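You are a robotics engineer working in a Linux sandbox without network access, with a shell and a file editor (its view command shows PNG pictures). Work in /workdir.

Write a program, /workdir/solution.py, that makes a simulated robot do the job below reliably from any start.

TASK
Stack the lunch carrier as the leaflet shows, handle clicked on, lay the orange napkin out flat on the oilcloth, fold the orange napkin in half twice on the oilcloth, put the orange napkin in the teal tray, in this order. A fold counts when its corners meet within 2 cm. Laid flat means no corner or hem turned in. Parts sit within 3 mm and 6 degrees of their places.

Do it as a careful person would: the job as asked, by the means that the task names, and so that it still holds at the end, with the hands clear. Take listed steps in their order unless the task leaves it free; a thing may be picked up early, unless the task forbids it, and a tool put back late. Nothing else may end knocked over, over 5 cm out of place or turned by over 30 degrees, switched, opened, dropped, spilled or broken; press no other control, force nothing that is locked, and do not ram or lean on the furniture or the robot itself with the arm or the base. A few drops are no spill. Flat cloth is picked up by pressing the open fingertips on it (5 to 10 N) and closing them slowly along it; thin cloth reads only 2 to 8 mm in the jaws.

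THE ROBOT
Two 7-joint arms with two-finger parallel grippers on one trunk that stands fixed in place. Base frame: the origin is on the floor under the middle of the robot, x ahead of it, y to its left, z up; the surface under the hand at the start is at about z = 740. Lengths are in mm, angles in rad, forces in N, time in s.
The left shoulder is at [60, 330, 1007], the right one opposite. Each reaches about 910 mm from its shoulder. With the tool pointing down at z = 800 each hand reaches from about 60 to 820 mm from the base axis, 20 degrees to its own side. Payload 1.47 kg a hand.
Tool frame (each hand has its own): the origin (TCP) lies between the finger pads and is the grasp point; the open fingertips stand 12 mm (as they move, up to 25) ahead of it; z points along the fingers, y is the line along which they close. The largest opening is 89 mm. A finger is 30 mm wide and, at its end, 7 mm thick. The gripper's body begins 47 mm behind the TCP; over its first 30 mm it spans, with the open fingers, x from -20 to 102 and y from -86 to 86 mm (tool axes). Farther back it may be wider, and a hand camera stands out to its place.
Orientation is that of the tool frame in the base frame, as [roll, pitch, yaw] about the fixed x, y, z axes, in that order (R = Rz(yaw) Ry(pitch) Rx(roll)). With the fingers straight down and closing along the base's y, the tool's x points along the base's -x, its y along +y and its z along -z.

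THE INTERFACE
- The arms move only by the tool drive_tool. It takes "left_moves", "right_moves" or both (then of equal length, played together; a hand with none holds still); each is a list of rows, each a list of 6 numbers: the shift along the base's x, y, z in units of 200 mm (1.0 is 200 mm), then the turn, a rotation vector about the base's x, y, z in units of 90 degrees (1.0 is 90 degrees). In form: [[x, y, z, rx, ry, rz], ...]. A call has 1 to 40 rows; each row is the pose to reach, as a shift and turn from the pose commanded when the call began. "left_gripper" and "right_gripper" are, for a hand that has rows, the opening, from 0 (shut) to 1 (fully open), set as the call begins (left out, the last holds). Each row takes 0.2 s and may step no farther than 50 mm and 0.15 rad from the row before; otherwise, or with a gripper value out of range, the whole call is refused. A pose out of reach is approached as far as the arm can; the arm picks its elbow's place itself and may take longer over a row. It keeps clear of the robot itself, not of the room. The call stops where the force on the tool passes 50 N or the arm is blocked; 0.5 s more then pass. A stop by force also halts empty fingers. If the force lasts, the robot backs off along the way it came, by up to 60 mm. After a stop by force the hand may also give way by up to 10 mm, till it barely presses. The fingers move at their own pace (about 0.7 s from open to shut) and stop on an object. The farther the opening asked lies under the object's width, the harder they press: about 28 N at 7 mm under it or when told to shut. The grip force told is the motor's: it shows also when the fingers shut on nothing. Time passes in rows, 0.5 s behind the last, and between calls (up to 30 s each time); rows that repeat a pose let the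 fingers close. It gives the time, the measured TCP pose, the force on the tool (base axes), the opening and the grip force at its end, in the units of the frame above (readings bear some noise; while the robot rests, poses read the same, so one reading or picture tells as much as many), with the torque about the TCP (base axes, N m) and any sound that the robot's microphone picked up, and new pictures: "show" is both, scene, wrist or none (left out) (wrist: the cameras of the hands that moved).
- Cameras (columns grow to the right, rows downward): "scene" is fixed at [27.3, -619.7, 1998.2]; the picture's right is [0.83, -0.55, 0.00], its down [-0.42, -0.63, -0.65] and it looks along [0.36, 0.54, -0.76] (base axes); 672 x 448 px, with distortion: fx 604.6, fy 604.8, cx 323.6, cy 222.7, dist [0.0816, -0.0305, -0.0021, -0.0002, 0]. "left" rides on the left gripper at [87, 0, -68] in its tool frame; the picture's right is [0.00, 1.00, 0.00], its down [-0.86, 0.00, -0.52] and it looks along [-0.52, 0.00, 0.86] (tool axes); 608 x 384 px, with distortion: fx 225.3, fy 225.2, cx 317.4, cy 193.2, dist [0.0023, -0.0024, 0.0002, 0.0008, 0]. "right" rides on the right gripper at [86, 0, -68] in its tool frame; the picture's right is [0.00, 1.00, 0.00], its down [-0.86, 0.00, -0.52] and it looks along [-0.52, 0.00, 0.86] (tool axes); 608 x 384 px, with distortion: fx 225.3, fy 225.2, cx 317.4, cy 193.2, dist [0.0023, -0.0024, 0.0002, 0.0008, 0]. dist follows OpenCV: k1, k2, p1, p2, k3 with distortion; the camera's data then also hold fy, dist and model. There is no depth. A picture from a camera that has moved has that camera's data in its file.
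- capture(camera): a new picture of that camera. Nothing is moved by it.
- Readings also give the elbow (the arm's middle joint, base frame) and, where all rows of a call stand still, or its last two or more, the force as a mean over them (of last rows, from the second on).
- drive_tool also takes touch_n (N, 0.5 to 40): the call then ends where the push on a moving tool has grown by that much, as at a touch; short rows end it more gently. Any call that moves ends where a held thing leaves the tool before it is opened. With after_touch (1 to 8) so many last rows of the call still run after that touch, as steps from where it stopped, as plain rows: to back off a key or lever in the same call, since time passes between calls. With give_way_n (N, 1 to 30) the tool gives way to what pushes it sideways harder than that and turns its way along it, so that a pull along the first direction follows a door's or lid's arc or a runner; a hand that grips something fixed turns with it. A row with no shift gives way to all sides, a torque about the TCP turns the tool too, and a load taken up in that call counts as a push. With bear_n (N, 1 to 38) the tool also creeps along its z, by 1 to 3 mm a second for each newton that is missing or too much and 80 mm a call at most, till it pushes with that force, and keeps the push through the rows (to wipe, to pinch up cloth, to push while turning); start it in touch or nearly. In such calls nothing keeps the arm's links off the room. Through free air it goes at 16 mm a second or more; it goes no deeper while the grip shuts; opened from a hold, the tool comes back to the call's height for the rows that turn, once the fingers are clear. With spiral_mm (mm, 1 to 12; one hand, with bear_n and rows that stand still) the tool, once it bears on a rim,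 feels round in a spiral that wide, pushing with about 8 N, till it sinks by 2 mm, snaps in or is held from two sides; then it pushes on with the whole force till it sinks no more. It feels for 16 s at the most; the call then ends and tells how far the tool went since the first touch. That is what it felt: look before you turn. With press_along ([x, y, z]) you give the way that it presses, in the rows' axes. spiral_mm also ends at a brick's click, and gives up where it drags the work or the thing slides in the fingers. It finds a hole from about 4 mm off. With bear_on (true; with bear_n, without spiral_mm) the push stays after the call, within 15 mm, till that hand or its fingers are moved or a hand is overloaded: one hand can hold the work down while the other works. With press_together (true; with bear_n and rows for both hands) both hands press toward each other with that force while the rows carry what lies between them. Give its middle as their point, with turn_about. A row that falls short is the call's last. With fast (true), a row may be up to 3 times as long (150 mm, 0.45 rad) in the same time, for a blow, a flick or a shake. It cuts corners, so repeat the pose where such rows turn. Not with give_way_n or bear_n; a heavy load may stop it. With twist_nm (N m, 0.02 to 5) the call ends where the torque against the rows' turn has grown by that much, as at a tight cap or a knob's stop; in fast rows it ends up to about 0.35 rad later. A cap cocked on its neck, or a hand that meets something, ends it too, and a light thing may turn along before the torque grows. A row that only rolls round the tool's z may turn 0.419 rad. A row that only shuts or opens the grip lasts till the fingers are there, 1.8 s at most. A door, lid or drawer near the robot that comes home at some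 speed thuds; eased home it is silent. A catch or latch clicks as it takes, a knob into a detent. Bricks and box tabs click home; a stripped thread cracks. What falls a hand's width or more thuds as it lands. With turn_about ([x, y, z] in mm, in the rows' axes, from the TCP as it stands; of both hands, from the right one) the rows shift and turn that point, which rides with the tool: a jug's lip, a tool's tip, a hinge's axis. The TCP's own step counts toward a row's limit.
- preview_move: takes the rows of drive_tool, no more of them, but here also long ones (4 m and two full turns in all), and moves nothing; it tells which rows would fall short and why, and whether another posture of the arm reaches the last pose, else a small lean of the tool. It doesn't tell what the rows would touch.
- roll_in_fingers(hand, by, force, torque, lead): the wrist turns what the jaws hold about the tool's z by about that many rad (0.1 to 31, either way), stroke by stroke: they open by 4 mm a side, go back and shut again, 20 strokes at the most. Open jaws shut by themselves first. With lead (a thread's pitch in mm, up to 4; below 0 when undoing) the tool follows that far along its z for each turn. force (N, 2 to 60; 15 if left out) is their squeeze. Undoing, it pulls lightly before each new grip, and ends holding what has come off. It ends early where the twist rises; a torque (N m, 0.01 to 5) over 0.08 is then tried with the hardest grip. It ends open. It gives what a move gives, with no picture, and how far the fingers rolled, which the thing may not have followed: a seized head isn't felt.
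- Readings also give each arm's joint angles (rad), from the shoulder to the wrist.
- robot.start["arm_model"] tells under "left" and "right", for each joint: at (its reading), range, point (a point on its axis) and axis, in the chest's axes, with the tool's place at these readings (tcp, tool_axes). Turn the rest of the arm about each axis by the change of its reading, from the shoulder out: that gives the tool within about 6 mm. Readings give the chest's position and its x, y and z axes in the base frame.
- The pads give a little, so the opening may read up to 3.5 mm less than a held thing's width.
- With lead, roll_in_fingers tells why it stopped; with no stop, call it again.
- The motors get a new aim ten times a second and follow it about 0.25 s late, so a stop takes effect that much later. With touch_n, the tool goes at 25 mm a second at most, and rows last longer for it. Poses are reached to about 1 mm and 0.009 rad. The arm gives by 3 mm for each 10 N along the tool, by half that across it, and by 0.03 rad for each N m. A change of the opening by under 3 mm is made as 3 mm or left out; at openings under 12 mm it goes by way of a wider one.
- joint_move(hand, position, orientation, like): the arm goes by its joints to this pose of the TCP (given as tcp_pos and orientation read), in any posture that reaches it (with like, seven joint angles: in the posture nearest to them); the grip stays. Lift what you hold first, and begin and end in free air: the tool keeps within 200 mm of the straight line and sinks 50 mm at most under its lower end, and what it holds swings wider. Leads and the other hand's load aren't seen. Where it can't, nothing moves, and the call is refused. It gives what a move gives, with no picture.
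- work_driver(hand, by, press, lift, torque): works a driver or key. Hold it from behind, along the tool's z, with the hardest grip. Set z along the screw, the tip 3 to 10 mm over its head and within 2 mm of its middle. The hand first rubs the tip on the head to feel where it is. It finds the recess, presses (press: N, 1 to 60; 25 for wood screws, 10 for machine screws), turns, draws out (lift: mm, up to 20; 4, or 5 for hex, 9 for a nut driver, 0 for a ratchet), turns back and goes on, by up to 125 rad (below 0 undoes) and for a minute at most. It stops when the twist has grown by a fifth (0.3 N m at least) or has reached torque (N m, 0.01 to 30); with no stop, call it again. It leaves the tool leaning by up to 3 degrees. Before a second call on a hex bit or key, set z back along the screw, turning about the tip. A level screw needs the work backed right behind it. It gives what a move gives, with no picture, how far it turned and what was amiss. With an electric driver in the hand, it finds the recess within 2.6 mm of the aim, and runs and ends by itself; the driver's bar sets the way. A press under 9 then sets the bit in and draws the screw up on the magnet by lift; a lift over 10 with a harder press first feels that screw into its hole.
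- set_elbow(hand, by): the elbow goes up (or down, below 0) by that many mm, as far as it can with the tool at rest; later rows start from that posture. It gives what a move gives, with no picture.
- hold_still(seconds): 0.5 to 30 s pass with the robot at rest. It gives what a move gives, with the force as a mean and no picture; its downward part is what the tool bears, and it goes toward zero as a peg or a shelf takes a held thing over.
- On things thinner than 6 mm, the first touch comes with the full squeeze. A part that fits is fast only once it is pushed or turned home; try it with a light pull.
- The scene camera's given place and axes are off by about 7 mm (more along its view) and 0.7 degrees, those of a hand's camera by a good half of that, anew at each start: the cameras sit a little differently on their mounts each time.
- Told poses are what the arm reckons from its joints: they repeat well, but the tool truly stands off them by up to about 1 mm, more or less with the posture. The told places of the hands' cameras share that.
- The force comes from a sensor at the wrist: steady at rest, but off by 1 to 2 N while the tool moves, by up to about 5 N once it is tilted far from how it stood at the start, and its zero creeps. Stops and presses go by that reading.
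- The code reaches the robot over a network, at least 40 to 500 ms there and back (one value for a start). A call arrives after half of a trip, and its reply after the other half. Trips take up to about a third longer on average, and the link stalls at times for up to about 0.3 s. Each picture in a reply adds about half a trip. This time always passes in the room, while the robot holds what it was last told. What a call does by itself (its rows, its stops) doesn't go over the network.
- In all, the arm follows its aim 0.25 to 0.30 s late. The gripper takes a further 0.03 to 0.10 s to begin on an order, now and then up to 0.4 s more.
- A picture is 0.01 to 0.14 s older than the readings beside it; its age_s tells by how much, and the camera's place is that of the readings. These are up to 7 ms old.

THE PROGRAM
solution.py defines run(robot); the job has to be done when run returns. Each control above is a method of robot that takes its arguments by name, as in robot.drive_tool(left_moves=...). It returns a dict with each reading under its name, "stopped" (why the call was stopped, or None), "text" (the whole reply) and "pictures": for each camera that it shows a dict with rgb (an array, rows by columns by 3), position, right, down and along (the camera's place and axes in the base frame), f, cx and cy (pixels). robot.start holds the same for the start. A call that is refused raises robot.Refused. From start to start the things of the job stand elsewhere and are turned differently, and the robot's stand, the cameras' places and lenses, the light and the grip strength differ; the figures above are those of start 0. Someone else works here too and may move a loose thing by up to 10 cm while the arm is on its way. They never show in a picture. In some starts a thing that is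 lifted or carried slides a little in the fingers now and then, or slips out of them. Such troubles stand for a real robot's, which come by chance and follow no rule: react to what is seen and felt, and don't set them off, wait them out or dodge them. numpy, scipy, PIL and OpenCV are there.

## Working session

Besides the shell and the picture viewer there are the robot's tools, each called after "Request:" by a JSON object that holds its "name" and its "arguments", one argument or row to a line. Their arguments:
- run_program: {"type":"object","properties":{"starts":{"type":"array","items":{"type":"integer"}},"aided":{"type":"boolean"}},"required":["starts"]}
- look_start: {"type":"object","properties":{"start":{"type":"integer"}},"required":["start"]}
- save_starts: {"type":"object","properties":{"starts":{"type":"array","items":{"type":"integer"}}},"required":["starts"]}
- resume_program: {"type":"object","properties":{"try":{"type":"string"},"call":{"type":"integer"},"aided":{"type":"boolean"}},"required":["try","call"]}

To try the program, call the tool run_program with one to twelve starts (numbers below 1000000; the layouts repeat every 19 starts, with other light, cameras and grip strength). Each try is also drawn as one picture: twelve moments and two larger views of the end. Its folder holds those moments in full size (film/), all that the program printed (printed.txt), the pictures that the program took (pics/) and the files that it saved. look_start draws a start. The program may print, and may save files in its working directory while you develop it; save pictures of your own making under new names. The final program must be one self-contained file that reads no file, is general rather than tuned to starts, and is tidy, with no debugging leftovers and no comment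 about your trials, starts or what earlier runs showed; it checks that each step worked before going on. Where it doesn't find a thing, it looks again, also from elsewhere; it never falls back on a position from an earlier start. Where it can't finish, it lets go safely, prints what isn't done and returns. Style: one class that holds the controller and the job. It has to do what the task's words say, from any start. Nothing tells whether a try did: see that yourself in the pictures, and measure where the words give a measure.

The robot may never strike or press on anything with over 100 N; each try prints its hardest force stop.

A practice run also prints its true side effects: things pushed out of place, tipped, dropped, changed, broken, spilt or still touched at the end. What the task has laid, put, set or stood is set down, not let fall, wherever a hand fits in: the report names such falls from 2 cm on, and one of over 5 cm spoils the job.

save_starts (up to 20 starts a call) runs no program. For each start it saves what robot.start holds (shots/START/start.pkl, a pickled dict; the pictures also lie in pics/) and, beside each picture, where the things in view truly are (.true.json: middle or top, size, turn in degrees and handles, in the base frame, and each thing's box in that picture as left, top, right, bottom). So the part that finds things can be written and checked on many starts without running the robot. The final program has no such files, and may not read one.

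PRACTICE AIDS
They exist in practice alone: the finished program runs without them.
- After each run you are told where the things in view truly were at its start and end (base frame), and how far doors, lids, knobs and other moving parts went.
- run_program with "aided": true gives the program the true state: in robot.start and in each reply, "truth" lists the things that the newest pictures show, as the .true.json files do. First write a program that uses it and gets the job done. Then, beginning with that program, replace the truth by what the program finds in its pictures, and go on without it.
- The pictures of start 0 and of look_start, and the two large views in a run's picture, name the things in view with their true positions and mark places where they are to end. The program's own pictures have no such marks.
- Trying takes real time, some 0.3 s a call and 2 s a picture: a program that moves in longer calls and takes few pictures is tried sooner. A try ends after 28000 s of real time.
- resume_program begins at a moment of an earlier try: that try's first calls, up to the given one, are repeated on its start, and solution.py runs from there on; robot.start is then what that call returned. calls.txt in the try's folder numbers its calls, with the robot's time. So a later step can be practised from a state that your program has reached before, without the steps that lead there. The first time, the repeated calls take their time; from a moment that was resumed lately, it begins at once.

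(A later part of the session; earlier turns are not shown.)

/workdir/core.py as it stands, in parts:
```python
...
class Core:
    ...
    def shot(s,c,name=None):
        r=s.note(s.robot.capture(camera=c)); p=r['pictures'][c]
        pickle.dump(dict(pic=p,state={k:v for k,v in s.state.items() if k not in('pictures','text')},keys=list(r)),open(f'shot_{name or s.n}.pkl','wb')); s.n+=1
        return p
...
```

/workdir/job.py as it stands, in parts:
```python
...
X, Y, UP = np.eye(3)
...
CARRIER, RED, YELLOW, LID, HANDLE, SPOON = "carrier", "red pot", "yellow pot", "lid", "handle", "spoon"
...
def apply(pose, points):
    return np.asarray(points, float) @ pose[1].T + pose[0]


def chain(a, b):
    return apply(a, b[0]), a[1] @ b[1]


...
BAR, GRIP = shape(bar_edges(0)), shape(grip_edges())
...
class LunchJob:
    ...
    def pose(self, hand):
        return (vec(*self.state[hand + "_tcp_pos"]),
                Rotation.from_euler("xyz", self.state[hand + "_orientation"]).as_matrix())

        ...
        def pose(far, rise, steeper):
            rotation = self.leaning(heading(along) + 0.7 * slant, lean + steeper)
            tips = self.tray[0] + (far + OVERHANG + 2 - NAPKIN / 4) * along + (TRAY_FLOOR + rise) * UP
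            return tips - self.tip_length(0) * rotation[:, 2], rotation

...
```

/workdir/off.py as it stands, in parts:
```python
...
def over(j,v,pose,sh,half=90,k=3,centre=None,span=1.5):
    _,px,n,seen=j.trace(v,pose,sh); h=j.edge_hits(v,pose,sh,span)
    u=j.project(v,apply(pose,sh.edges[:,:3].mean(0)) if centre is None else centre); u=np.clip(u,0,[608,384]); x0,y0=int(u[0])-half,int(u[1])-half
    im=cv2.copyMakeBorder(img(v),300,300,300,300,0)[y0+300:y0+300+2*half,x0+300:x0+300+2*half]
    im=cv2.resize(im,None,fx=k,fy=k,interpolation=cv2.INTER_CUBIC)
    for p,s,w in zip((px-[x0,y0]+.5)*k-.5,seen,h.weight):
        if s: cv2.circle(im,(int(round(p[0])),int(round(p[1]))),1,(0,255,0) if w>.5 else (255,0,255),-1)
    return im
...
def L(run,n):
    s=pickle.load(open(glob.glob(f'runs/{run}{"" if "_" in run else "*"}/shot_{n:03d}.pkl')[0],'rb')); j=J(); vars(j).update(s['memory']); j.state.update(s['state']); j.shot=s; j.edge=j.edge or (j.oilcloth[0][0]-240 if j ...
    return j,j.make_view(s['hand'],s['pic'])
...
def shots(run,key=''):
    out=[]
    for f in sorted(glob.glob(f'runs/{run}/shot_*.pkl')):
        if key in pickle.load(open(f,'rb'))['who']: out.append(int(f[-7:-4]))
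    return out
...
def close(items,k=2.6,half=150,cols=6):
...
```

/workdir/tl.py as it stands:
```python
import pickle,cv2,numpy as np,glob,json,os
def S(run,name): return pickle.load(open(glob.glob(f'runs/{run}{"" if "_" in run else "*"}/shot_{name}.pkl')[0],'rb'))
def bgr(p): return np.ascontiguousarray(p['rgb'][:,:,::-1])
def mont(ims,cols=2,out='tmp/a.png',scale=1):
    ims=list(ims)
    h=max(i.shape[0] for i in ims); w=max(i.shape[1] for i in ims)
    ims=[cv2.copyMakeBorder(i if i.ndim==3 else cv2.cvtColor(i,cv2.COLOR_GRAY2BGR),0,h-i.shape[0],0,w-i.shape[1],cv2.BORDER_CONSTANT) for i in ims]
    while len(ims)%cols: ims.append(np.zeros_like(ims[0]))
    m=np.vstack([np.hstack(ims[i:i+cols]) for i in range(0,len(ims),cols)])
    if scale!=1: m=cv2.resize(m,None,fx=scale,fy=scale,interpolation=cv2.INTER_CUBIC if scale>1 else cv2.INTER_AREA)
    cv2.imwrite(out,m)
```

```bash
cd /workdir; for r in 50 52 55; do echo == $r; grep -n "spot handle" runs/067_start$r/log.txt | head -1; done; W=170 ./lg 067_start52 150 260 | grep -v "look_at/travel\|park/travel" | head -90
```

```text
== 50
111:[175]    spot handle True [623.3 -92.  749. ] -9.5 [-0.2 -1.  -0. ]
== 52
103:[153]    spot handle True [619.6 -94.9 749. ] -3.5 [-0.1 -1.  -0. ]
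== 55
104:[181]    spot handle True [ 629.2 -159.9  749. ] -4.9 [0.1 1.  0. ]
[151] LOOK 021 right glance/<genexpr>/look_at
[151] spot carrier True [561.4 37.6 740. ] 92.3 [-0. -0. 1.]
[153] LOOK 022 right glance/<genexpr>/look_at
[153] spot handle True [619.6 -94.9 749. ] -3.5 [-0.1 -1. -0. ]
[157] take/travel r 9 [584.9 -114.9 877.1] F [0.1 -0.1 0.2] gap 30.0
[157] LOOK 023 right attempt/put_handle/take
[157] track handle True [619.4 -94.9 749. ] -3.6 support 0.84 seen 64/80
[157] spot carrier False
[159] put_handle/take r 5 [584.5 -114. 796.9] F [-0.1 0. 0.1] gap 30.0
[161] put_handle/take r 2 [584.3 -114.6 766.7] F [-0.1 0. 0.1] gap 30.0 {'touch_n': 6}
[163] take/set_gap r 2 [584.3 -114.6 766.8] F [-0.1 0. 0.1] gap 0.0
[164] take/set_gap r 2 [584.3 -114.6 766.8] F [0. -0.1 0.1] gap 30.0
[164] TROUBLE the fingers didn't close on the handle
[168] LOOK 024 right glance/<genexpr>/look_at
[168] spot carrier False
[172] LOOK 025 right glance/<genexpr>/look_at
[172] spot carrier False
[178] LOOK 026 right glance/<genexpr>/look_at
[178] spot carrier False
[182] LOOK 027 right glance/<genexpr>/look_at
[182] spot handle False
[186] LOOK 028 right glance/<genexpr>/look_at
[186] spot handle True [576.7 -53.7 749. ] -4.1 [-0.1 -1. -0. ]
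[186] TROUBLE no hand can get at the handle
[190] LOOK 029 right glance/<genexpr>/look_at
[190] spot carrier False
[194] LOOK 030 right glance/<genexpr>/look_at
[194] spot carrier False
[200] LOOK 031 right glance/<genexpr>/look_at
[200] spot carrier False
[204] LOOK 032 right glance/<genexpr>/look_at
[204] spot handle True [578.1 -54.3 749. ] -4.2 [-0.1 -1. -0. ]
[204] TROUBLE no hand can get at the handle
[206] LOOK 033 right glance/<genexpr>/look_at
[206] spot carrier False
[211] LOOK 034 right glance/<genexpr>/look_at
[211] spot carrier False
[217] LOOK 035 right glance/<genexpr>/look_at
[217] spot carrier False
[221] LOOK 036 right glance/<genexpr>/look_at
[221] spot handle True [577.8 -54.5 749. ] -4.0 [-0.1 -1. -0. ]
[221] TROUBLE no hand can get at the handle
[223] LOOK 037 right glance/<genexpr>/look_at
[223] spot carrier False
[227] LOOK 038 right glance/<genexpr>/look_at
[227] spot carrier False
[233] LOOK 039 right glance/<genexpr>/look_at
[233] spot carrier False
[237] LOOK 040 right glance/<genexpr>/look_at
[237] spot handle True [577.7 -54.7 749. ] -4.3 [-0.1 -1. -0. ]
[237] TROUBLE no hand can get at the handle
[240] LOOK 041 right glance/<genexpr>/look_at
[240] spot carrier False
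[244] LOOK 042 right glance/<genexpr>/look_at
[244] spot carrier False
[250] LOOK 043 right glance/<genexpr>/look_at
[250] spot carrier False
```

```bash
cd /workdir && W=170 ./lg 067_start50 170 330 | grep -v "look_at/travel\|park/travel\|LOOK" | head -70; echo; W=190 ./lg 067_start55 178 300 | grep -v "look_at/travel\|park/travel\|LOOK" | head -60
```

```text
[173] spot carrier True [531.7 22.7 739.9] -89.9 [0. 0. 1.]
[175] spot handle True [623.3 -92. 749. ] -9.5 [-0.2 -1. -0. ]
[182] take/travel r 21 [641.6 -116. 1012.2] F [0.5 -0.1 1.1] gap 30.0
[184] take/travel r 10 [653. -119.5 876.8] F [0.3 0.1 0.7] gap 30.0
[184] track handle True [623.1 -91.2 749. ] -8.9 support 0.95 seen 64/80
[184] spot carrier False
[187] put_handle/take r 5 [653.1 -118.7 796.6] F [0.4 -0.1 0.6] gap 30.0
[189] put_handle/take r 2 [653.3 -118.9 766.8] F [0.2 0. 1. ] gap 30.0 {'touch_n': 6}
[190] take/set_gap r 2 [653.2 -119. 766.9] F [0.3 -0.1 1. ] gap 15.9
[192] put_handle/take r 2 [652.7 -119.4 781.8] F [0.1 0.5 0. ] gap 15.9
[192] preview False right hand would fall short: row 20, 21, 22, 23, 24 (row 20: joint 7 at its end (1 is at the shoulder); short by 3.0 mm and 1.536 rad; another posture
[194] line_up/travel r 36 [652.7 -120. 1002.7] F [0.3 0. 0.5] gap 0.0 STOP the held thing left the tool; the commanded pose is now the
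[194] text: heard: thud
[194] TROUBLE the right arm was stopped: stopped in row 6 (right hand): the held thing left the tool; the commanded pose is now the measured one
[202] spot carrier False
[207] spot carrier False
[213] spot carrier False
[218] spot handle True [617.9 -77.6 749. ] 4.1 [0.1 -1. 0. ]
[221] take/travel r 9 [652.9 -97.2 877.3] F [0.4 0. 0.5] gap 30.0
[221] track handle True [616.2 -77.4 748.9] 2.9 support 0.76 seen 64/80
[221] spot carrier False
[224] put_handle/take r 5 [650.6 -97. 796.8] F [0.4 0.4 0.5] gap 30.0
[226] put_handle/take r 2 [651. -97.2 766.8] F [0.5 0.2 0.4] gap 30.0 {'touch_n': 6}
[227] take/set_gap r 2 [650.9 -97.1 766.9] F [0.2 0. 0.6] gap 15.9
[228] put_handle/take r 2 [650.5 -97.2 781.6] F [0.3 0.1 -0.2] gap 15.9
[237] line_up/travel r 34 [513.6 56.1 964.6] F [1.5 -0.2 -0.4] gap 15.9
[237] gauge handle [0.6 -10.5 -0. ] [0.1 0.3 6.8] support 0.75
[237] track carrier True [531.8 22.4 739.9] -90.0 support 0.80 seen 65/140
[240] put_on/lower r 5 [507.5 58.5 958.6] F [1.6 0. -0.4] gap 15.9
[242] put_on/lower r 4 [508. 58.5 938.9] F [2. -0.6 1.3] gap 15.9 {'touch_n': 4} STOP the force on the tool changed by as much as was asked; the
[243] let_go/set_gap r 2 [507.2 58.7 938.6] F [1.7 0.1 0.1] gap 30.0
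[245] put_on/let_go r 3 [447.8 65.3 938.7] F [1.4 0. 0.2] gap 30.0
[251] spot carrier False
[255] spot carrier False
[262] spot carrier False
[266] spot carrier True [531.4 23.4 740. ] -89.2 [-0. 0. 1.]
[269] spot carrier False
[273] spot carrier False
[280] spot carrier False
[284] spot carrier True [531.6 23.3 739.9] -89.1 [-0. 0. 1.]
[290] click_handle/travel r 18 [531.7 23. 986.3] F [0. -0.3 0.8] gap 0.0
[291] attempt/click_handle r 4 [531.8 22.8 967.1] F [-0.1 0. 0.3] gap 0.0 {'touch_n': 5}
[291] TROUBLE the handle isn't where it was seen
[296] spot carrier False
[301] spot carrier False
[307] spot carrier False
[312] spot carrier True [531.4 23.5 739.9] -89.1 [-0. 0. 1.]
[317] click_handle/travel r 18 [531.5 22.8 986.1] F [0.1 -0.2 0.6] gap 0.0
[319] attempt/click_handle r 4 [531.5 22.9 966.9] F [0. -0.1 0.8] gap 0.0 {'touch_n': 5}
[319] TROUBLE the handle isn't where it was seen
[323] spot carrier False
[328] spot carrier False

[178] spot carrier True [565.4 -31.1 740. ] 90.0 [0. -0. 1.]
[181] spot handle True [629.2 -159.9 749. ] -4.9 [0.1 1. 0. ]
[185] take/travel r 9 [664.4 -140.9 876.6] F [0.3 0.3 0.2] gap 30.0
[185] track handle True [628.6 -159.5 749. ] -5.2 support 0.77 seen 64/80
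[185] spot carrier False
[188] put_handle/take r 5 [664.1 -140.3 796.4] F [0.1 0.1 0.1] gap 30.0
[190] put_handle/take r 2 [664.3 -140.8 766.8] F [0.2 0.3 -0.3] gap 30.0 {'touch_n': 6}
[192] take/set_gap r 2 [664.3 -140.9 766.8] F [0.3 -0.2 0.4] gap 16.0
[193] put_handle/take r 2 [663.9 -140.8 781.7] F [0.2 -0.5 -0.4] gap 16.0
[202] line_up/travel r 34 [547. -65.3 964.3] F [0.4 0.6 -1.4] gap 16.0
[202] gauge handle [0. 0. 0.] [0. 0. 0.] support 0.33
[202] TROUBLE the handle isn't in the fingers as it should be
[212] put_back/travel r 33 [663.2 -141. 826.3] F [0.1 0.2 -0.4] gap 16.0
[214] put_back/lower r 5 [663.3 -140.9 806.8] F [0. -0.2 -0.3] gap 16.0
[217] put_back/lower r 6 [663.1 -140.5 767.3] F [0.3 -0.1 0.2] gap 16.0 {'touch_n': 4} STOP the force on the tool changed by as much as was asked; the
[219] let_go/set_gap r 2 [663.6 -141.1 766.9] F [-0.1 0.2 0.1] gap 30.0
[220] put_back/let_go r 3 [662.9 -140. 826.4] F [0. 0.2 0. ] gap 30.0
[224] spot carrier False
[229] spot carrier False
[236] spot carrier False
[241] spot handle True [627.8 -159. 749. ] -4.7 [0.1 1. -0. ]
[245] take/travel r 9 [663.3 -139.4 877.3] F [-0.1 0. 0.3] gap 30.0
[245] track handle True [627.2 -159.2 748.9] -4.3 support 0.78 seen 64/80
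[245] spot carrier False
[248] put_handle/take r 5 [662.8 -140.1 797.1] F [0.2 0. 0.4] gap 30.0
[250] put_handle/take r 2 [662.7 -140. 767. ] F [0.1 -0.1 0.5] gap 30.0 {'touch_n': 6}
[252] take/set_gap r 2 [662.8 -139.9 767.2] F [-0.2 0.1 0.2] gap 16.0
[254] put_handle/take r 2 [662.1 -139.8 782.4] F [-0.1 0.1 -0.4] gap 16.0
[262] line_up/travel r 34 [546.9 -65.1 964.8] F [0.2 0.5 -1.5] gap 16.0
[262] gauge handle [0. 0. 0.] [0. 0. 0.] support 0.27
[262] TROUBLE the handle isn't in the fingers as it should be
[272] put_back/travel r 33 [662.3 -139.9 827.3] F [-0.2 0. -0.4] gap 16.0
[273] put_back/lower r 1 [662.3 -139.8 822.1] F [0.3 0.2 -0.2] gap 16.0
[275] put_back/lower r 4 [662.8 -139.5 807.2] F [-0.1 -0.2 0.1] gap 16.0
[278] put_back/lower r 6 [663.1 -139.4 767.4] F [0.1 -0.3 0.6] gap 16.0 {'touch_n': 4} STOP the force on the tool changed by as much as was asked; the
[279] let_go/set_gap r 2 [662.8 -140. 767.3] F [-0.2 0. -0.2] gap 30.0
[281] put_back/let_go r 3 [662.4 -139.8 826.8] F [0. -0.3 -0.3] gap 30.0
[285] spot carrier False
[290] spot carrier False
[297] spot carrier False
```

```bash
cd /workdir && W=170 ./lg 067_start59 140 235 | grep -v "look_at/travel\|park/travel\|LOOK" | head -70; grep -h "gauge handle" runs/067*/log.txt; grep TROUBLE runs/067*/log.txt | awk '{t=substr($1,index($1,"[")+1)+0} t<330' | cut -c1-150 | grep -v "start5[025]"
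```

```text
[140] spot carrier True [560.5 36.1 740. ] 87.0 [0. 0. 1.]
[142] spot handle True [698.1 -117.4 740. ] 1.2 [0. -0. 1.]
[145] take/travel r 8 [697.6 -117.4 883.9] F [-0.2 -0.3 -0.2] gap 30.0
[145] track handle True [697.5 -117.3 739.9] 0.3 support 0.94 seen 64/80
[145] spot carrier False
[147] put_handle/take r 5 [696.8 -116.7 803.8] F [-0.2 -0.1 -0.1] gap 30.0
[149] put_handle/take r 2 [696.8 -116.9 773.5] F [-0.2 -0.3 -0.1] gap 30.0 {'touch_n': 6}
[150] take/set_gap r 2 [696.9 -116.9 773.7] F [0. -0.1 0.1] gap 18.1
[151] put_handle/take r 2 [696.9 -117. 788.8] F [-0.1 -0.4 -0.7] gap 18.1
[156] line_up/travel r 22 [560.1 35.8 976.6] F [-0.3 -0.4 -0.6] gap 18.1
[156] gauge handle [-0.9 -0. -0.9] [-0. 1.7 -0. ] support 1.00
[156] track carrier True [561.3 35.3 740. ] 87.2 support 0.96 seen 58/140
[158] put_on/lower r 3 [560.7 34.6 971.7] F [-0.1 -0.2 -0.6] gap 18.1
[159] put_on/lower r 4 [560.6 35.1 971. ] F [0. -0.5 -0.6] gap 18.1 {'touch_n': 4} STOP the force on the tool changed by as much as was asked; the
[160] line_up/travel r 6 [561.2 34.4 977.7] F [-0.1 -0.1 -0.7] gap 18.1
[160] gauge handle [-0.6 0.1 -0.8] [-0. 1.5 -0. ] support 1.00
[160] track carrier True [561.7 35.9 740. ] 87.8 support 0.93 seen 53/140
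[162] put_on/lower r 3 [560.7 33.8 973.2] F [-1.5 -2.1 0.8] gap 18.1
[163] lower/settle r 2 [560.9 33.8 973.2] F [-1.6 -1.9 0.6] gap 18.1
[164] lower/settle r 2 [561. 33.8 973.3] F [-1.3 -1.9 0.6] gap 18.1
[165] lower/settle r 2 [561. 33.8 973.3] F [-1.2 -1.8 0.8] gap 18.1
[166] put_on/lower r 4 [560.9 33.7 972. ] F [-0.3 -0.4 -0.6] gap 18.1 {'touch_n': 4} STOP the force on the tool changed by as much as was asked; the
[166] TROUBLE the handle doesn't go down onto the carrier
[171] put_back/travel r 22 [696. -117.5 835.6] F [-0.3 -0.2 -0.6] gap 18.1
[172] put_back/lower r 1 [696.2 -117.3 830.7] F [0. -0.3 -0.4] gap 18.1
[173] put_back/lower r 4 [696.3 -117.3 815.5] F [-0.2 -0.3 -0.4] gap 18.1
[176] put_back/lower r 6 [696.3 -117.7 782.9] F [-0.4 -0.2 0.4] gap 18.1 {'touch_n': 4} STOP the force on the tool changed by as much as was asked; the
[177] let_go/set_gap r 2 [696. -116.9 783. ] F [-0.3 -0.2 -0.2] gap 30.0
[178] put_back/let_go r 3 [692.6 -116.8 842.9] F [0. 0. -0.6] gap 30.0
[181] spot carrier False
[185] spot carrier False
[190] spot carrier False
[194] spot handle True [699.3 -117.3 740. ] 0.6 [-0. -0. 1.]
[197] take/travel r 8 [699.8 -117.9 884.1] F [-0.3 -0.4 -0.3] gap 30.0
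[197] track handle True [698.5 -117.3 740. ] 0.7 support 0.84 seen 64/80
[197] spot carrier False
[198] put_handle/take r 5 [698.7 -117.2 803.9] F [-0.3 -0.5 -0.2] gap 30.0
[200] put_handle/take r 2 [698.7 -117.5 774. ] F [-0.3 -0.3 -0.1] gap 30.0 {'touch_n': 6}
[202] take/set_gap r 2 [698.6 -117.5 773.9] F [-0.2 -0.3 -0.1] gap 18.1
[203] put_handle/take r 2 [698.7 -118.5 789.4] F [-0.2 -0.2 -0.9] gap 18.1
[208] line_up/travel r 22 [562.2 35.9 976.6] F [-0.1 -0.2 -0.5] gap 18.1
[208] gauge handle [-0.3 -0.6 0.2] [0.1 -1.5 -0.2] support 1.00
[208] track carrier True [562.2 35.5 740. ] 88.1 support 0.98 seen 54/140
[209] put_on/lower r 3 [562.3 36.4 970.5] F [-0.2 -0.2 -0.5] gap 18.1
[211] put_on/lower r 3 [562.5 35.4 954. ] F [-0.8 -2.7 1.1] gap 18.1 {'touch_n': 4} STOP the force on the tool changed by as much as was asked; the
[212] let_go/set_gap r 2 [562.1 36.3 954.1] F [-0.2 -0.3 -0.3] gap 29.7
[213] put_on/let_go r 3 [562.3 37.4 1014.1] F [0. -0.3 -0.3] gap 29.7
[218] spot carrier True [561.8 35.7 739.9] 88.1 [0. -0. 1.]
[219] spot carrier True [561.8 35.4 740. ] 88.2 [0. -0. 1.]
[224] click_handle/travel r 18 [562.2 35.9 985.5] F [-0.1 -0.3 -0.2] gap 0.0
[225] attempt/click_handle r 4 [562.4 36.1 973. ] F [-0.2 -0.4 0.6] gap 0.0 {'touch_n': 5} STOP the force on the tool changed by as much as was asked; the
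[228] click_handle/set_gap r 12 [562.3 36.8 971.9] F [-6.6 -8.4 35.5] gap 0.0 {'bear_n': 36, 'press_along': [0, 0, -1]}
[228] text: heard: snap
[229] attempt/click_handle r 2 [561.5 34.8 975.8] F [-0.1 -0.1 -0.3] gap 0.0
[234] spot spoon True [562.4 -162.7 746. ] 89.7 [1. -0. -0.]
[237]    gauge handle [  0.6 -10.5  -0. ] [0.1 0.3 6.8] support 0.75
[160]    gauge handle [-1.2 11.1  0.5] [ 0.  -0.1  6.8] support 0.98
[190]    gauge handle [1.1 0.4 1.2] [-0.  -2.5  0. ] support 0.94
[159]    gauge handle [ 0.1 -0.6  1. ] [ 0.  -3.  -0.1] support 1.00
[202]    gauge handle [0. 0. 0.] [0. 0. 0.] support 0.33
[262]    gauge handle [0. 0. 0.] [0. 0. 0.] support 0.27
[323]    gauge handle [0. 0. 0.] [0. 0. 0.] support 0.36
[383]    gauge handle [0. 0. 0.] [0. 0. 0.] support 0.35
[443]    gauge handle [-10.    6.8  -0.4] [ 0.   0.2 -0.1] support 0.73
[198]    gauge handle [-1.5 -0.7 -1.4] [ 0.1  3.4 -0.2] support 0.88
[199]    gauge handle [0.8 0.2 0.9] [ 0.  -2.1 -0. ] support 0.93
[163]    gauge handle [-0.9  0.4 -1.3] [0. 4. 0.] support 0.98
[167]    gauge handle [-0.3  0.2 -0.6] [0.  0.9 0.1] support 0.95
[156]    gauge handle [-0.9 -0.  -0.9] [-0.   1.7 -0. ] support 1.00
[160]    gauge handle [-0.6  0.1 -0.8] [-0.   1.5 -0. ] support 1.00
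[208]    gauge handle [-0.3 -0.6  0.2] [ 0.1 -1.5 -0.2] support 1.00
[162]    gauge handle [1.7 0.7 1.2] [-0.  -2.6  0.1] support 0.99
[173]    gauge handle [ 0.8 -0.5  0.8] [ 0.1 -1.9 -0.2] support 1.00
runs/067_start51/log.txt:[317] TROUBLE the fingers didn't get a good hold of the napkin
runs/067_start53/log.txt:[73] TROUBLE the fingers didn't close on the red pot
runs/067_start57/log.txt:[137] TROUBLE the fingers didn't close on the lid
runs/067_start59/log.txt:[166] TROUBLE the handle doesn't go down onto the carrier
```

```bash
cd /workdir && cat > t22.py <<'E'
from off import *
ims=[]
for run in ('067_start50','067_start51','067_start55','048_start42'):
  for n in shots(run,'line_up'):
    j,v=L(run,n); h=j.held[v.hand]
    if h.name!=HANDLE: continue
    t={t['name']:t for t in j.shot.get('truth') or []}.get('carrier handle'); print(run,n,t and {k:t[k] for k in t if k not in('box','name')})
    p0=chain(j.pose(v.hand),h.pose); print('  model mid',apply(p0,22*UP),p0[1][:,0],p0[1][:,2],'tool',j.pose(v.hand)[0],j.pose(v.hand)[1][:,2])
    im=over(j,v,p0,BAR,half=200,k=1.5,centre=j.pose(v.hand)[0]); ims.append(im); break
mont(ims,2)
E
python t22.py
```

```text
067_start50 30 {'centre': [535.0, 24.0, 957.0], 'size': [154.0, 18.0, 30.0], 'yaw': 92.0, 'tilt': 0, 'foot_top_z': [942.0, 973.0]}
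  model mid [531.57  22.4  965.18] [-0.  1. -0.] [0. 0. 1.] tool [513.6  56.1 964.6] [ 1. -0. -0.]
067_start51 24 {'centre': [575.0, -2.0, 958.0], 'size': [154.0, 18.0, 30.0], 'yaw': 95.0, 'tilt': 0, 'foot_top_z': [943.0, 973.0]}
  model mid [566.13   2.8  964.72] [-0.07 -1.    0.  ] [-0.  0.  1.] tool [550.5  38.6 964.7] [ 1.   -0.07  0.  ]
067_start55 24 {'centre': [566.0, -32.0, 957.0], 'size': [154.0, 18.0, 30.0], 'yaw': 90.0, 'tilt': 1, 'foot_top_z': [941.0, 973.0]}
  model mid [564.82 -31.47 964.39] [-0. -1.  0.] [0.01 0.   1.  ] tool [547.  -65.3 964.3] [ 1.   -0.   -0.01]
048_start42 25 {'centre': [564.0, 28.0, 958.0], 'size': [154.0, 18.0, 30.0], 'yaw': 84.0, 'tilt': 0, 'foot_top_z': [943.0, 973.0]}
  model mid [563.56  27.94 964.86] [ 0.11  0.99 -0.  ] [-0.  0.  1.] tool [563.7  27.4 976.4] [ 0.01 -0.01 -1.  ]
```

View /workdir/tmp/a.png

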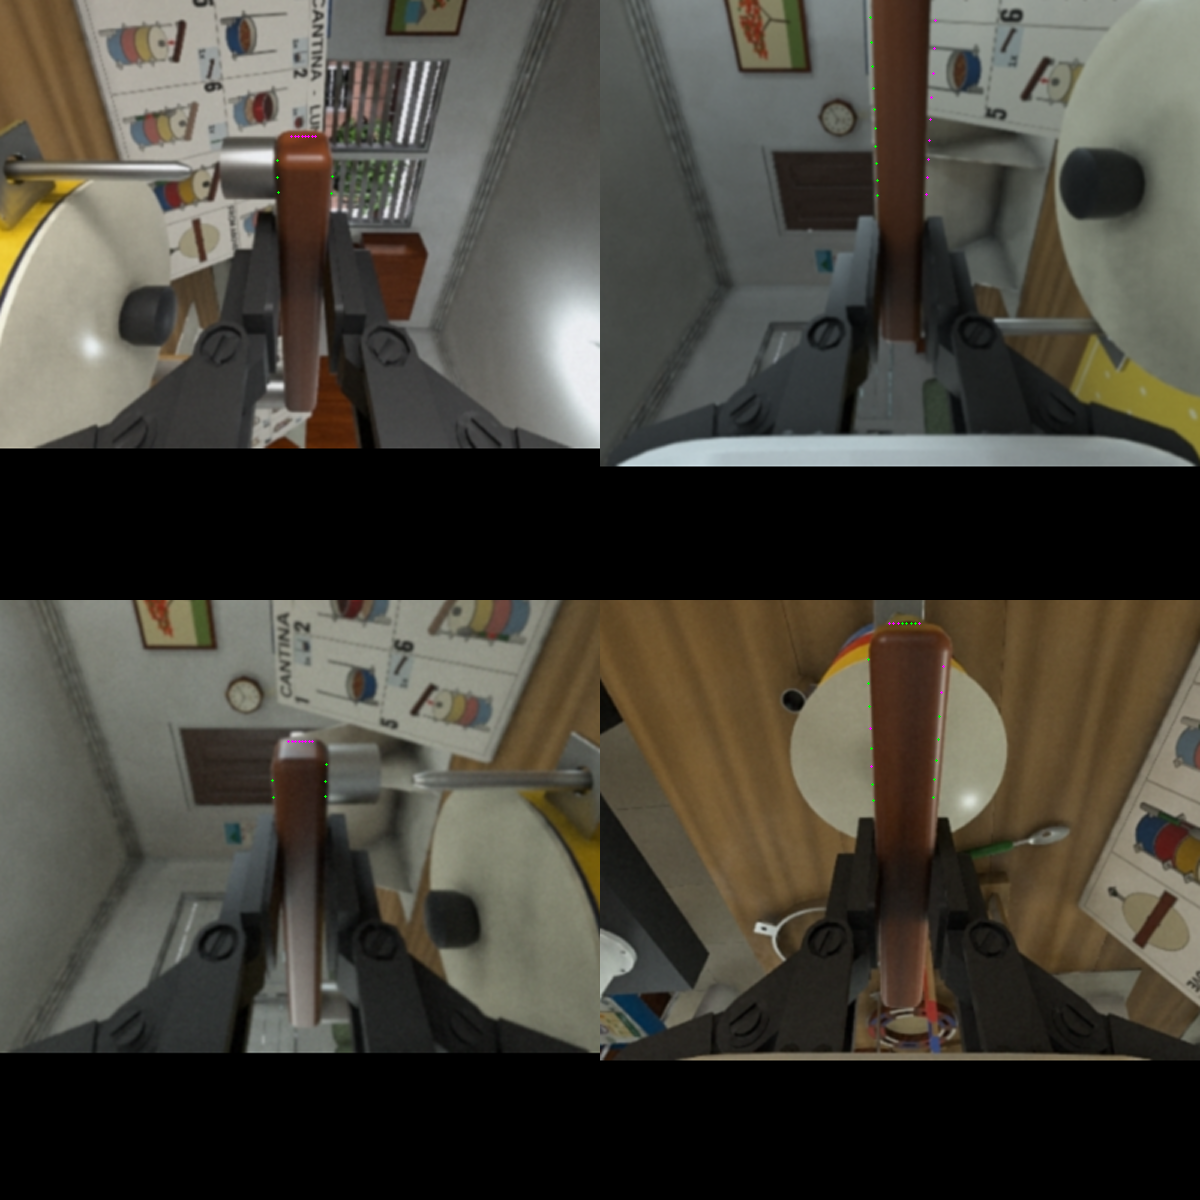

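```bash
cd /workdir && grep "FOLD" runs/067_start*/log.txt | sed -e 's/runs.067_start//' -e 's/.log.txt//' -e "s/the fingers didn't get a good hold of the napkin/nohold/" | cut -c1-175
```

```text
51:[1108] FOLD fold_first  r2.0/1 l2.4/0 d [4,9,307,311,315,319] top 751 open 0.5 [[-79,182,1],[-83,-132,1],[-85,-136,1],[-81,174,6]]
51:[1136] FOLD fold_second  l2.4/35 !nohold d [5,10,304,308,313,317] top 761 open 0.49 [[-82,174,1],[-70,-138,1],[-66,-142,2],[-84,165,5]]
51:[1157] FOLD fold_second  l2.4/40 !nohold d [4,10,305,308,314,317] top 759 open 0.49 [[-82,174,1],[-66,-139,1],[-63,-142,3],[-84,165,6]]
51:[1178] FOLD fold_second  l2.4/45 !nohold d [2,10,306,308,315,317] top 757 open 0.49 [[-82,174,1],[-63,-140,1],[-63,-142,2],[-84,165,5]]
53:[552] FOLD fold_first  r2.0/0 l2.5/0 d [5,7,311,313,314,316] top 755 open 0.51 [[-111,139,7],[-68,-172,3],[-63,-173,1],[-109,136,1]]
53:[580] FOLD fold_second  l3.1/45 !nohold d [7,7,305,309,309,313] top 757 open 0.5 [[-111,135,7],[-62,-170,3],[-56,-173,1],[-109,131,1]]
53:[608] FOLD fold_second  l6.4/45 d [5,6,8,9,9,11] top 758 open 0.26 [[-112,138,6],[-108,142,5],[-104,137,10],[-110,134,1]]
53:[675] FOLD put_in_tray  d [7,9,11,18,22,27] top 768 open 0.26 [[230,392,8],[231,385,8],[222,385,11],[248,379,5]]
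54:[719] FOLD fold_first  r2.4/15 l2.0/5 d [9,10,305,305,314,314] top 757 open 0.5 [[-105,177,11],[-109,177,1],[-100,-136,1],[-100,-127,2]]
54:[728] FOLD fold_second  !the hands can't get at the napkin d [9,10,305,305,314,314] top 757 open 0.5 [[-105,177,11],[-109,177,1],[-100,-136,1],[-100,-127,2]]
54:[730] FOLD fold_second  !the hands can't get at the napkin d [9,10,305,305,314,314] top 757 open 0.5 [[-105,177,11],[-109,177,1],[-100,-136,1],[-100,-127,2]]
54:[732] FOLD fold_second  !the hands can't get at the napkin d [9,10,305,305,314,314] top 757 open 0.5 [[-105,177,11],[-109,177,1],[-100,-136,1],[-100,-127,2]]
54:[1122] FOLD fold_first  r4.4/15 l2.0/5 d [2,23,301,302,315,316] top 768 open 0.48 [[-140,166,3],[-141,167,1],[-111,-147,5],[-130,-134,2]]
54:[1150] FOLD fold_second  l3.2/45 !nohold d [3,25,301,302,308,309] top 770 open 0.48 [[-140,165,3],[-142,166,1],[-100,-140,2],[-125,-135,4]]
54:[1175] FOLD fold_second  l4.4/45 d [5,6,7,25,28,31] top 766 open 0.27 [[-140,168,7],[-143,167,1],[-125,159,26],[-145,168,8]]
54:[1263] FOLD put_in_tray  d [9,15,20,74,80,83] top 770 open 0.25 [[222,388,8],[166,326,5],[224,371,19],[226,380,6]]
56:[844] FOLD fold_first  r2.5/0 l2.2/0 d [4,7,309,313,315,319] top 749 open 0.52 [[-138,171,1],[-139,-143,1],[-140,-147,2],[-143,165,1]]
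56:[878] FOLD fold_second  l3.2/0 !nohold d [5,8,305,310,312,317] top 757 open 0.51 [[-139,168,1],[-134,-143,1],[-134,-148,2],[-144,161,1]]
56:[904] FOLD fold_second  l2.5/0 !nohold d [3,7,306,309,312,315] top 756 open 0.51 [[-138,166,1],[-131,-145,1],[-133,-148,2],[-143,160,1]]
56:[936] FOLD fold_second  l4.0/0 d [6,8,8,12,15,20] top 766 open 0.26 [[-138,168,1],[-139,156,5],[-133,175,2],[-142,163,2]]
56:[1015] FOLD put_in_tray  d [38,73,126,153,155,167] top 805 open 0.25 [[230,378,5],[208,409,5],[198,256,5],[125,263,5]]
57:[658] FOLD fold_first  r1.9/1 l1.9/0 d [4,6,310,313,315,319] top 750 open 0.51 [[-109,167,1],[-68,-145,1],[-69,-149,1],[-112,161,2]]
57:[666] FOLD fold_second  !the hands can't get at the napkin d [4,6,310,313,315,319] top 750 open 0.51 [[-109,167,1],[-68,-145,1],[-69,-149,1],[-112,161,2]]
57:[669] FOLD fold_second  !the hands can't get at the napkin d [4,6,310,313,315,319] top 750 open 0.51 [[-109,167,1],[-68,-145,1],[-69,-149,1],[-112,161,2]]
57:[672] FOLD fold_second  !the hands can't get at the napkin d [4,6,310,313,315,319] top 750 open 0.51 [[-109,167,1],[-68,-145,1],[-69,-149,1],[-112,161,2]]
57:[1172] FOLD fold_first  r2.6/0 l2.6/0 d [2,6,310,312,316,318] top 751 open 0.51 [[-74,-133,1],[-73,-131,1],[-68,184,1],[-68,178,3]]
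57:[1181] FOLD fold_second  !the hands can't get at the napkin d [2,6,310,312,316,318] top 751 open 0.51 [[-74,-133,1],[-73,-131,1],[-68,184,1],[-68,178,3]]
57:[1183] FOLD fold_second  !the hands can't get at the napkin d [2,6,310,312,316,318] top 751 open 0.51 [[-74,-133,1],[-73,-131,1],[-68,184,1],[-68,178,3]]
57:[1186] FOLD fold_second  !the hands can't get at the napkin d [2,6,310,312,316,318] top 751 open 0.51 [[-74,-133,1],[-73,-131,1],[-68,184,1],[-68,178,3]]
58:[633] FOLD fold_first  r2.5/0 l1.9/0 d [10,12,309,312,317,320] top 756 open 0.5 [[-141,-145,13],[-128,166,1],[-121,174,1],[-140,-142,1]]
58:[662] FOLD fold_second  l3.1/1 !nohold d [6,10,306,310,314,318] top 757 open 0.49 [[-125,-147,2],[-131,162,1],[-124,170,1],[-130,-143,1]]
58:[690] FOLD fold_second  l5.6/0 d [12,27,35,37,40,40] top 782 open 0.26 [[-98,164,3],[-133,164,1],[-124,172,1],[-121,143,29]]
58:[828] FOLD put_in_tray  !the folded napkin couldn't be taken up d [12,17,24,38,40,45] top 776 open 0.26 [[-113,-117,5],[-115,-93,1],[-106,-101,1],[-139,-107,31]]
58:[1256] FOLD fold_first  r1.9/0 l1.9/0 d [6,9,305,310,311,317] top 759 open 0.51 [[-111,-127,19],[-65,179,1],[-63,185,1],[-106,-122,13]]
58:[1285] FOLD fold_second  l2.5/0 !nohold d [6,14,296,302,303,309] top 766 open 0.5 [[-106,-126,26],[-68,173,1],[-66,179,1],[-97,-121,16]]
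58:[1307] FOLD fold_second  l1.9/0 !nohold d [6,10,298,304,304,311] top 762 open 0.5 [[-106,-129,22],[-69,172,1],[-67,178,1],[-101,-123,15]]
58:[1330] FOLD fold_second  l2.5/1 !nohold d [6,20,296,299,302,305] top 776 open 0.49 [[-101,-120,36],[-69,172,1],[-67,178,1],[-90,-125,20]]
58:[1418] FOLD fold_first  r1.9/0 l2.5/1 d [2,9,308,310,313,315] top 759 open 0.5 [[-102,-140,19],[-80,171,2],[-81,173,1],[-101,-136,10]]
59:[552] FOLD fold_first  r1.9/0 l1.9/0 d [6,8,311,312,313,314] top 749 open 0.51 [[-100,175,9],[-116,-135,5],[-112,-137,1],[-101,176,1]]
59:[586] FOLD fold_second  l3.5/0 d [5,9,11,11,13,19] top 759 open 0.25 [[-102,171,10],[-102,175,14],[-97,166,19],[-103,172,1]]
59:[656] FOLD put_in_tray  d [10,11,22,24,33,34] top 759 open 0.28 [[255,381,17],[231,385,12],[221,382,17],[253,385,8]]
59:[994] FOLD fold_first  r1.9/0 l1.9/0 d [7,10,307,310,317,320] top 753 open 0.51 [[-109,-145,8],[-108,-142,1],[-108,174,1],[-111,164,2]]
59:[1021] FOLD fold_second  l3.2/0 !nohold d [5,9,306,308,315,317] top 756 open 0.48 [[-105,-145,6],[-103,-143,1],[-109,171,1],[-112,162,2]]
59:[1043] FOLD fold_second  l2.7/0 !nohold d [8,9,305,307,314,316] top 757 open 0.48 [[-103,-146,8],[-99,-144,1],[-108,169,1],[-111,160,2]]
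59:[1072] FOLD fold_second  l4.9/0 d [5,8,13,91,97,101] top 768 open 0.25 [[-107,176,1],[-70,82,8],[-108,171,1],[-111,163,1]]
59:[1204] FOLD put_in_tray  !the folded napkin couldn't be taken up d [7,7,14,90,95,101] top 761 open 0.25 [[-119,-99,1],[-205,-152,6],[-126,-98,1],[-133,-97,1]]
64:[782] FOLD fold_first  r2.0/0 l2.0/0 d [7,17,296,300,311,315] top 764 open 0.47 [[-102,-146,1],[-81,153,1],[-70,167,1],[-96,-142,1]]
64:[810] FOLD fold_second  l1.6/0 !nohold d [7,17,294,298,309,313] top 763 open 0.48 [[-102,-144,2],[-81,153,1],[-70,167,1],[-96,-140,1]]
64:[831] FOLD fold_second  l2.0/1 !nohold d [6,17,295,300,310,315] top 761 open 0.48 [[-99,-146,3],[-81,153,1],[-70,167,1],[-96,-141,1]]
64:[857] FOLD fold_second  l3.6/0 d [20,24,44,158,175,195] top 775 open 0.31 [[-53,184,7],[-85,154,1],[-71,168,4],[-117,0,1]]
64:[1372] FOLD fold_first  r2.0/0 l2.4/0 d [7,10,302,308,309,315] top 763 open 0.5 [[-64,166,1],[-88,-141,4],[-88,-148,6],[-69,160,8]]
64:[1401] FOLD fold_second  l2.0/0 !nohold d [9,12,302,307,310,315] top 763 open 0.5 [[-63,165,1],[-82,-141,7],[-73,-149,5],[-69,160,7]]
65:[540] FOLD fold_first  r2.0/0 l2.0/0 d [4,4,311,315,315,319] top 759 open 0.51 [[-68,164,1],[-67,160,1],[-78,-154,1],[-80,-150,1]]
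65:[576] FOLD fold_second  l4.4/0 d [3,5,6,7,7,8] top 758 open 0.27 [[-68,163,1],[-67,160,1],[-67,159,8],[-69,164,7]]
65:[648] FOLD put_in_tray  d [3,4,7,8,10,12] top 756 open 0.26 [[233,385,7],[232,382,5],[226,391,12],[232,389,9]]
```

```bash
cd /workdir && sed -n 80,140p off.py; cat x_c9.py; for r in 53 54 56 59 65; do grep -B40 "FOLD put_in_tray" runs/067_start$r/log.txt | grep LOOK | tail -5 | cut -c1-60 | tr '\n' ';'; echo; done
```

```text
                    if key in f: cv2.line(a,P(s[0]),P(f[key][0]),[(0,0,0),(160,0,0),(0,120,0),(160,0,160)][n%4])
        for h in j.hems(c):
            cv2.polylines(a,[np.array([P(p) for p in h.points])],False,(255,0,255) if h.true>0.7 else (0,0,255),2 if h.true>0.4 else 1)
            for e,ok in zip((0,-1),h.corners):
                if ok>0.5: cv2.circle(a,P(h.points[e]),5,(255,0,255),1)
    t={t['name']:t for t in j.shot.get('truth') or []}.get('orange napkin')
    for n,p in enumerate(t['own_corners'] if t else []): cv2.circle(a,P(p),2,(0,255,0) if p[2]<743 else (255,255,0),-1)
    cv2.putText(a,label+('' if c and c.whole else ' cut'),(3,12),0,0.45,(255,255,255),1)
    return a
def seq(runs,key='see_napkin',cols=9,k=0.8,skip=0,upto=99,x=(280,760),y=(-210,330)):
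    ims=[]
    for r in runs:
        ns=shots(r,key); ns=[n for n in ns if n+1 not in ns or L(r,n+1)[0].state['time_s']-L(r,n)[0].state['time_s']>15][skip:upto]; row=[]
        for n in ns:
            j,v=L(r,n); oy=j.oilcloth[0][1]; ox=j.oilcloth[0][0]-540; a=parse(j,v,x=(x[0]+ox,x[1]+ox),y=(oy+y[0],oy+y[1]),k=k,label=f'{r[9:]}:{n} {getattr(j,"kind","")[:5]}'); row.append(a)
        ims+=row+[np.zeros((1,1,3),np.uint8)]*(-len(row)%cols)
    mont(ims,cols)
def zoom(items,cols=4,k=2.6,x=(-215,185),y=(-160,220),over=False):
    ims=[]
    for r,n in items:
        j,v=L(r,n); O=j.oilcloth[0]; xx=(O[0]+x[0],O[0]+x[1]); yy=(O[1]+y[0],O[1]+y[1])
        if over: ims.append(parse(j,v,x=xx,y=yy,k=k,label=f'{r}:{n}')); continue
        v.image=j.shot['pic']['rgb'].astype(np.float32)
        sp=grid(np.arange(xx[1],xx[0],-2/k),np.arange(yy[1],yy[0],-2/k),TABLE+2); col,_=j.colours(v,sp); a=np.ascontiguousarray((1.25*col[...,::-1]).clip(0,255).astype(np.uint8))
        t={t['name']:t for t in j.shot.get('truth') or []}.get('orange napkin')
        for p in t['own_corners'] if t else []: cv2.circle(a,(int((yy[1]-p[1])*k/2),int((xx[1]-p[0])*k/2)),2,(0,255,0) if p[2]<742 else (255,255,0),-1)
        cv2.putText(a,f'{r}:{n} {getattr(j,"kind","")} {getattr(j,"note","")}',(3,12),0,0.45,(255,255,255),1); ims.append(a)
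    mont(ims,cols)
def recs(run):
    out=[]
    for l in open(f'runs/{run}/log.txt'):
        if ' REC ' in l:
            p=[x.strip() for x in l.split(' REC ')[1].split('|')]; out.append(dict(run=run,tag=p[0],kind=p[1],note=p[2],open=float(p[3].split()[1]),shot=int(p[4].split()[1])))
    return out
def after(r):
    """the last picture of the look that follows a record"""
    n=r['shot']; t=L(r['run'],n)[0].state['time_s']
    while os.path.exists(f"runs/{r['run']}/shot_{n+1:03d}.pkl") and L(r['run'],n+1)[0].state['time_s']-t<9: n+=1
    return n
def tiles(rs,cols=6,k=1.6,x=(-235,175),y=(-165,225),name='tmp/a.png'):
    ims=[]
    for r in rs:
        if r is None: ims.append(np.zeros((1,1,3),np.uint8)); continue
        j,v=L(r['run'],after(r)); O=j.oilcloth[0]; xx=(O[0]+x[0],O[0]+x[1]); yy=(O[1]+y[0],O[1]+y[1])
        v.image=j.shot['pic']['rgb'].astype(np.float32)
        sp=grid(np.arange(xx[1],xx[0],-2/k),np.arange(yy[1],yy[0],-2/k),TABLE+2); col,_=j.colours(v,sp); col*=150/np.percentile(col[...,0],80); a=np.ascontiguousarray((1.15*col[...,::-1]).clip(0,255).astype(np.uint8))
        t={t['name']:t for t in j.shot.get('truth') or []}.get('orange napkin')
        for p in t['own_corners'] if t else []: cv2.circle(a,(int((yy[1]-p[1])*k/2),int((xx[1]-p[0])*k/2)),2,(0,255,0) if p[2]<742 else (255,255,0),-1)
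        cv2.putText(a,f"{r['run'][9:]}:{r['tag']} {r['open']} {r['kind'][-12:]} {r['note'][:18]}",(2,11),0,0.38,(255,255,255),1); ims.append(a)
    mont(ims,cols)
def allrecs(n): return [r for d in sorted(glob.glob(f'runs/{n}_*')) for r in recs(d[5:])]
def close(items,k=2.6,half=150,cols=6):
    ims=[]
    for r,n in items:
        j,v=L(r,n); t={t['name']:t for t in j.shot.get('truth') or []}.get('orange napkin'); m=np.array(t['centre']) if t else j.napkin
        v.image=j.shot['pic']['rgb'].astype(np.float32); xx=(m[0]-half,m[0]+half); yy=(m[1]-half,m[1]+half)
        sp=grid(np.arange(xx[1],xx[0],-2/k),np.arange(yy[1],yy[0],-2/k),TABLE+5); col,_=j.colours(v,sp); a=np.ascontiguousarray((1.2*col[...,::-1]).clip(0,255).astype(np.uint8))
        for p in t['own_corners'] if t else []: cv2.circle(a,(int((yy[1]-p[1])*k/2),int((xx[1]-p[0])*k/2)),2,(0,255,0) if p[2]<743 else (255,255,0),-1)
        cv2.putText(a,f'{r}:{n}',(3,12),0,0.45,(255,255,255),1); ims.append(a)
    mont(ims,min(cols,len(ims)))
def story(r,wrist=(),scene=slice(None),cols=4,box=(150,100,330,235),k=2.4):
def run(robot):
    j=Dev(robot)
    def cs(O):
        j.scene(); t=j.T['orange napkin']; return str((np.array(t['own_corners'])-O)[[0,3,2,1]].round().astype(int).tolist()).replace(', ',','),t['top_z'],t['lies_open'],j.gap(LEFT)
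    j.find_edge(); print('edge',j.edge)
    j.attempt(lambda:j.fold_second(j.see_napkin())); print(cs(j.oilcloth[0]))
    sl=j.slide
    def slide(*a): sl(*a); print('slid',a[2],round(a[3]),*cs(vec(j.edge,0,TABLE)))
    j.slide=slide; sg=j.set_gap
    def set_gap(h,g,*a):
        O=j.tray[0] if g else vec(j.edge,0,TABLE); print('before',g,*cs(O)); j.look(LEFT); sg(h,g,*a); print('after',g,*cs(O)); j.look(LEFT)
    j.set_gap=set_gap
    j.attempt(lambda:j.put_in_tray(j.see_napkin())); print(*cs(j.tray[0]),j.T['lunch tray']['top'])
    print(j.progress(j.see_napkin()))
[613] LOOK 055 left see_napkin/look_down/look_at;[638] LOOK 056 left see_napkin/look_down/look_at;[658] LOOK 057 left <lambda>/put_in_tray/lay_in_tray;
[1179] LOOK 076 left see_napkin/look_down/look_at;[1206] LOOK 077 left see_napkin/look_down/look_at;[1228] LOOK 078 left see_napkin/look_down/look_at;[1247] LOOK 079 left <lambda>/put_in_tray/lay_in_tray;
[939] LOOK 063 left see_napkin/look_down/look_at;[972] LOOK 064 left see_napkin/look_down/look_at;[997] LOOK 065 left <lambda>/put_in_tray/lay_in_tray;
[1126] LOOK 073 left see_napkin/look_down/look_at;[1147] LOOK 074 left see_napkin/look_down/look_at;[1168] LOOK 075 left see_napkin/look_down/look_at;[1183] LOOK 076 left see_napkin/look_down/look_at;[1204] LOOK 077 left see_napkin/look_down/look_at;
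[580] LOOK 046 left see_napkin/look_down/look_at;[610] LOOK 047 left see_napkin/look_down/look_at;[631] LOOK 048 left <lambda>/put_in_tray/lay_in_tray;
```

```bash
cd /workdir && python -c "
from off import *
it=[]
for r,ns in (('53',(55,56,58)),('54',(76,78,80)),('56',(63,64,66)),('59',None)):
    r='067_start'+r
    if not ns: k=shots(r,'lay_in_tray')[0]; ns=(k-2,k-1,k+1)
    it+=[(r,n) for n in ns]
close(it,k=2.2,half=135,cols=6)
"
```

```text
(no output)
```

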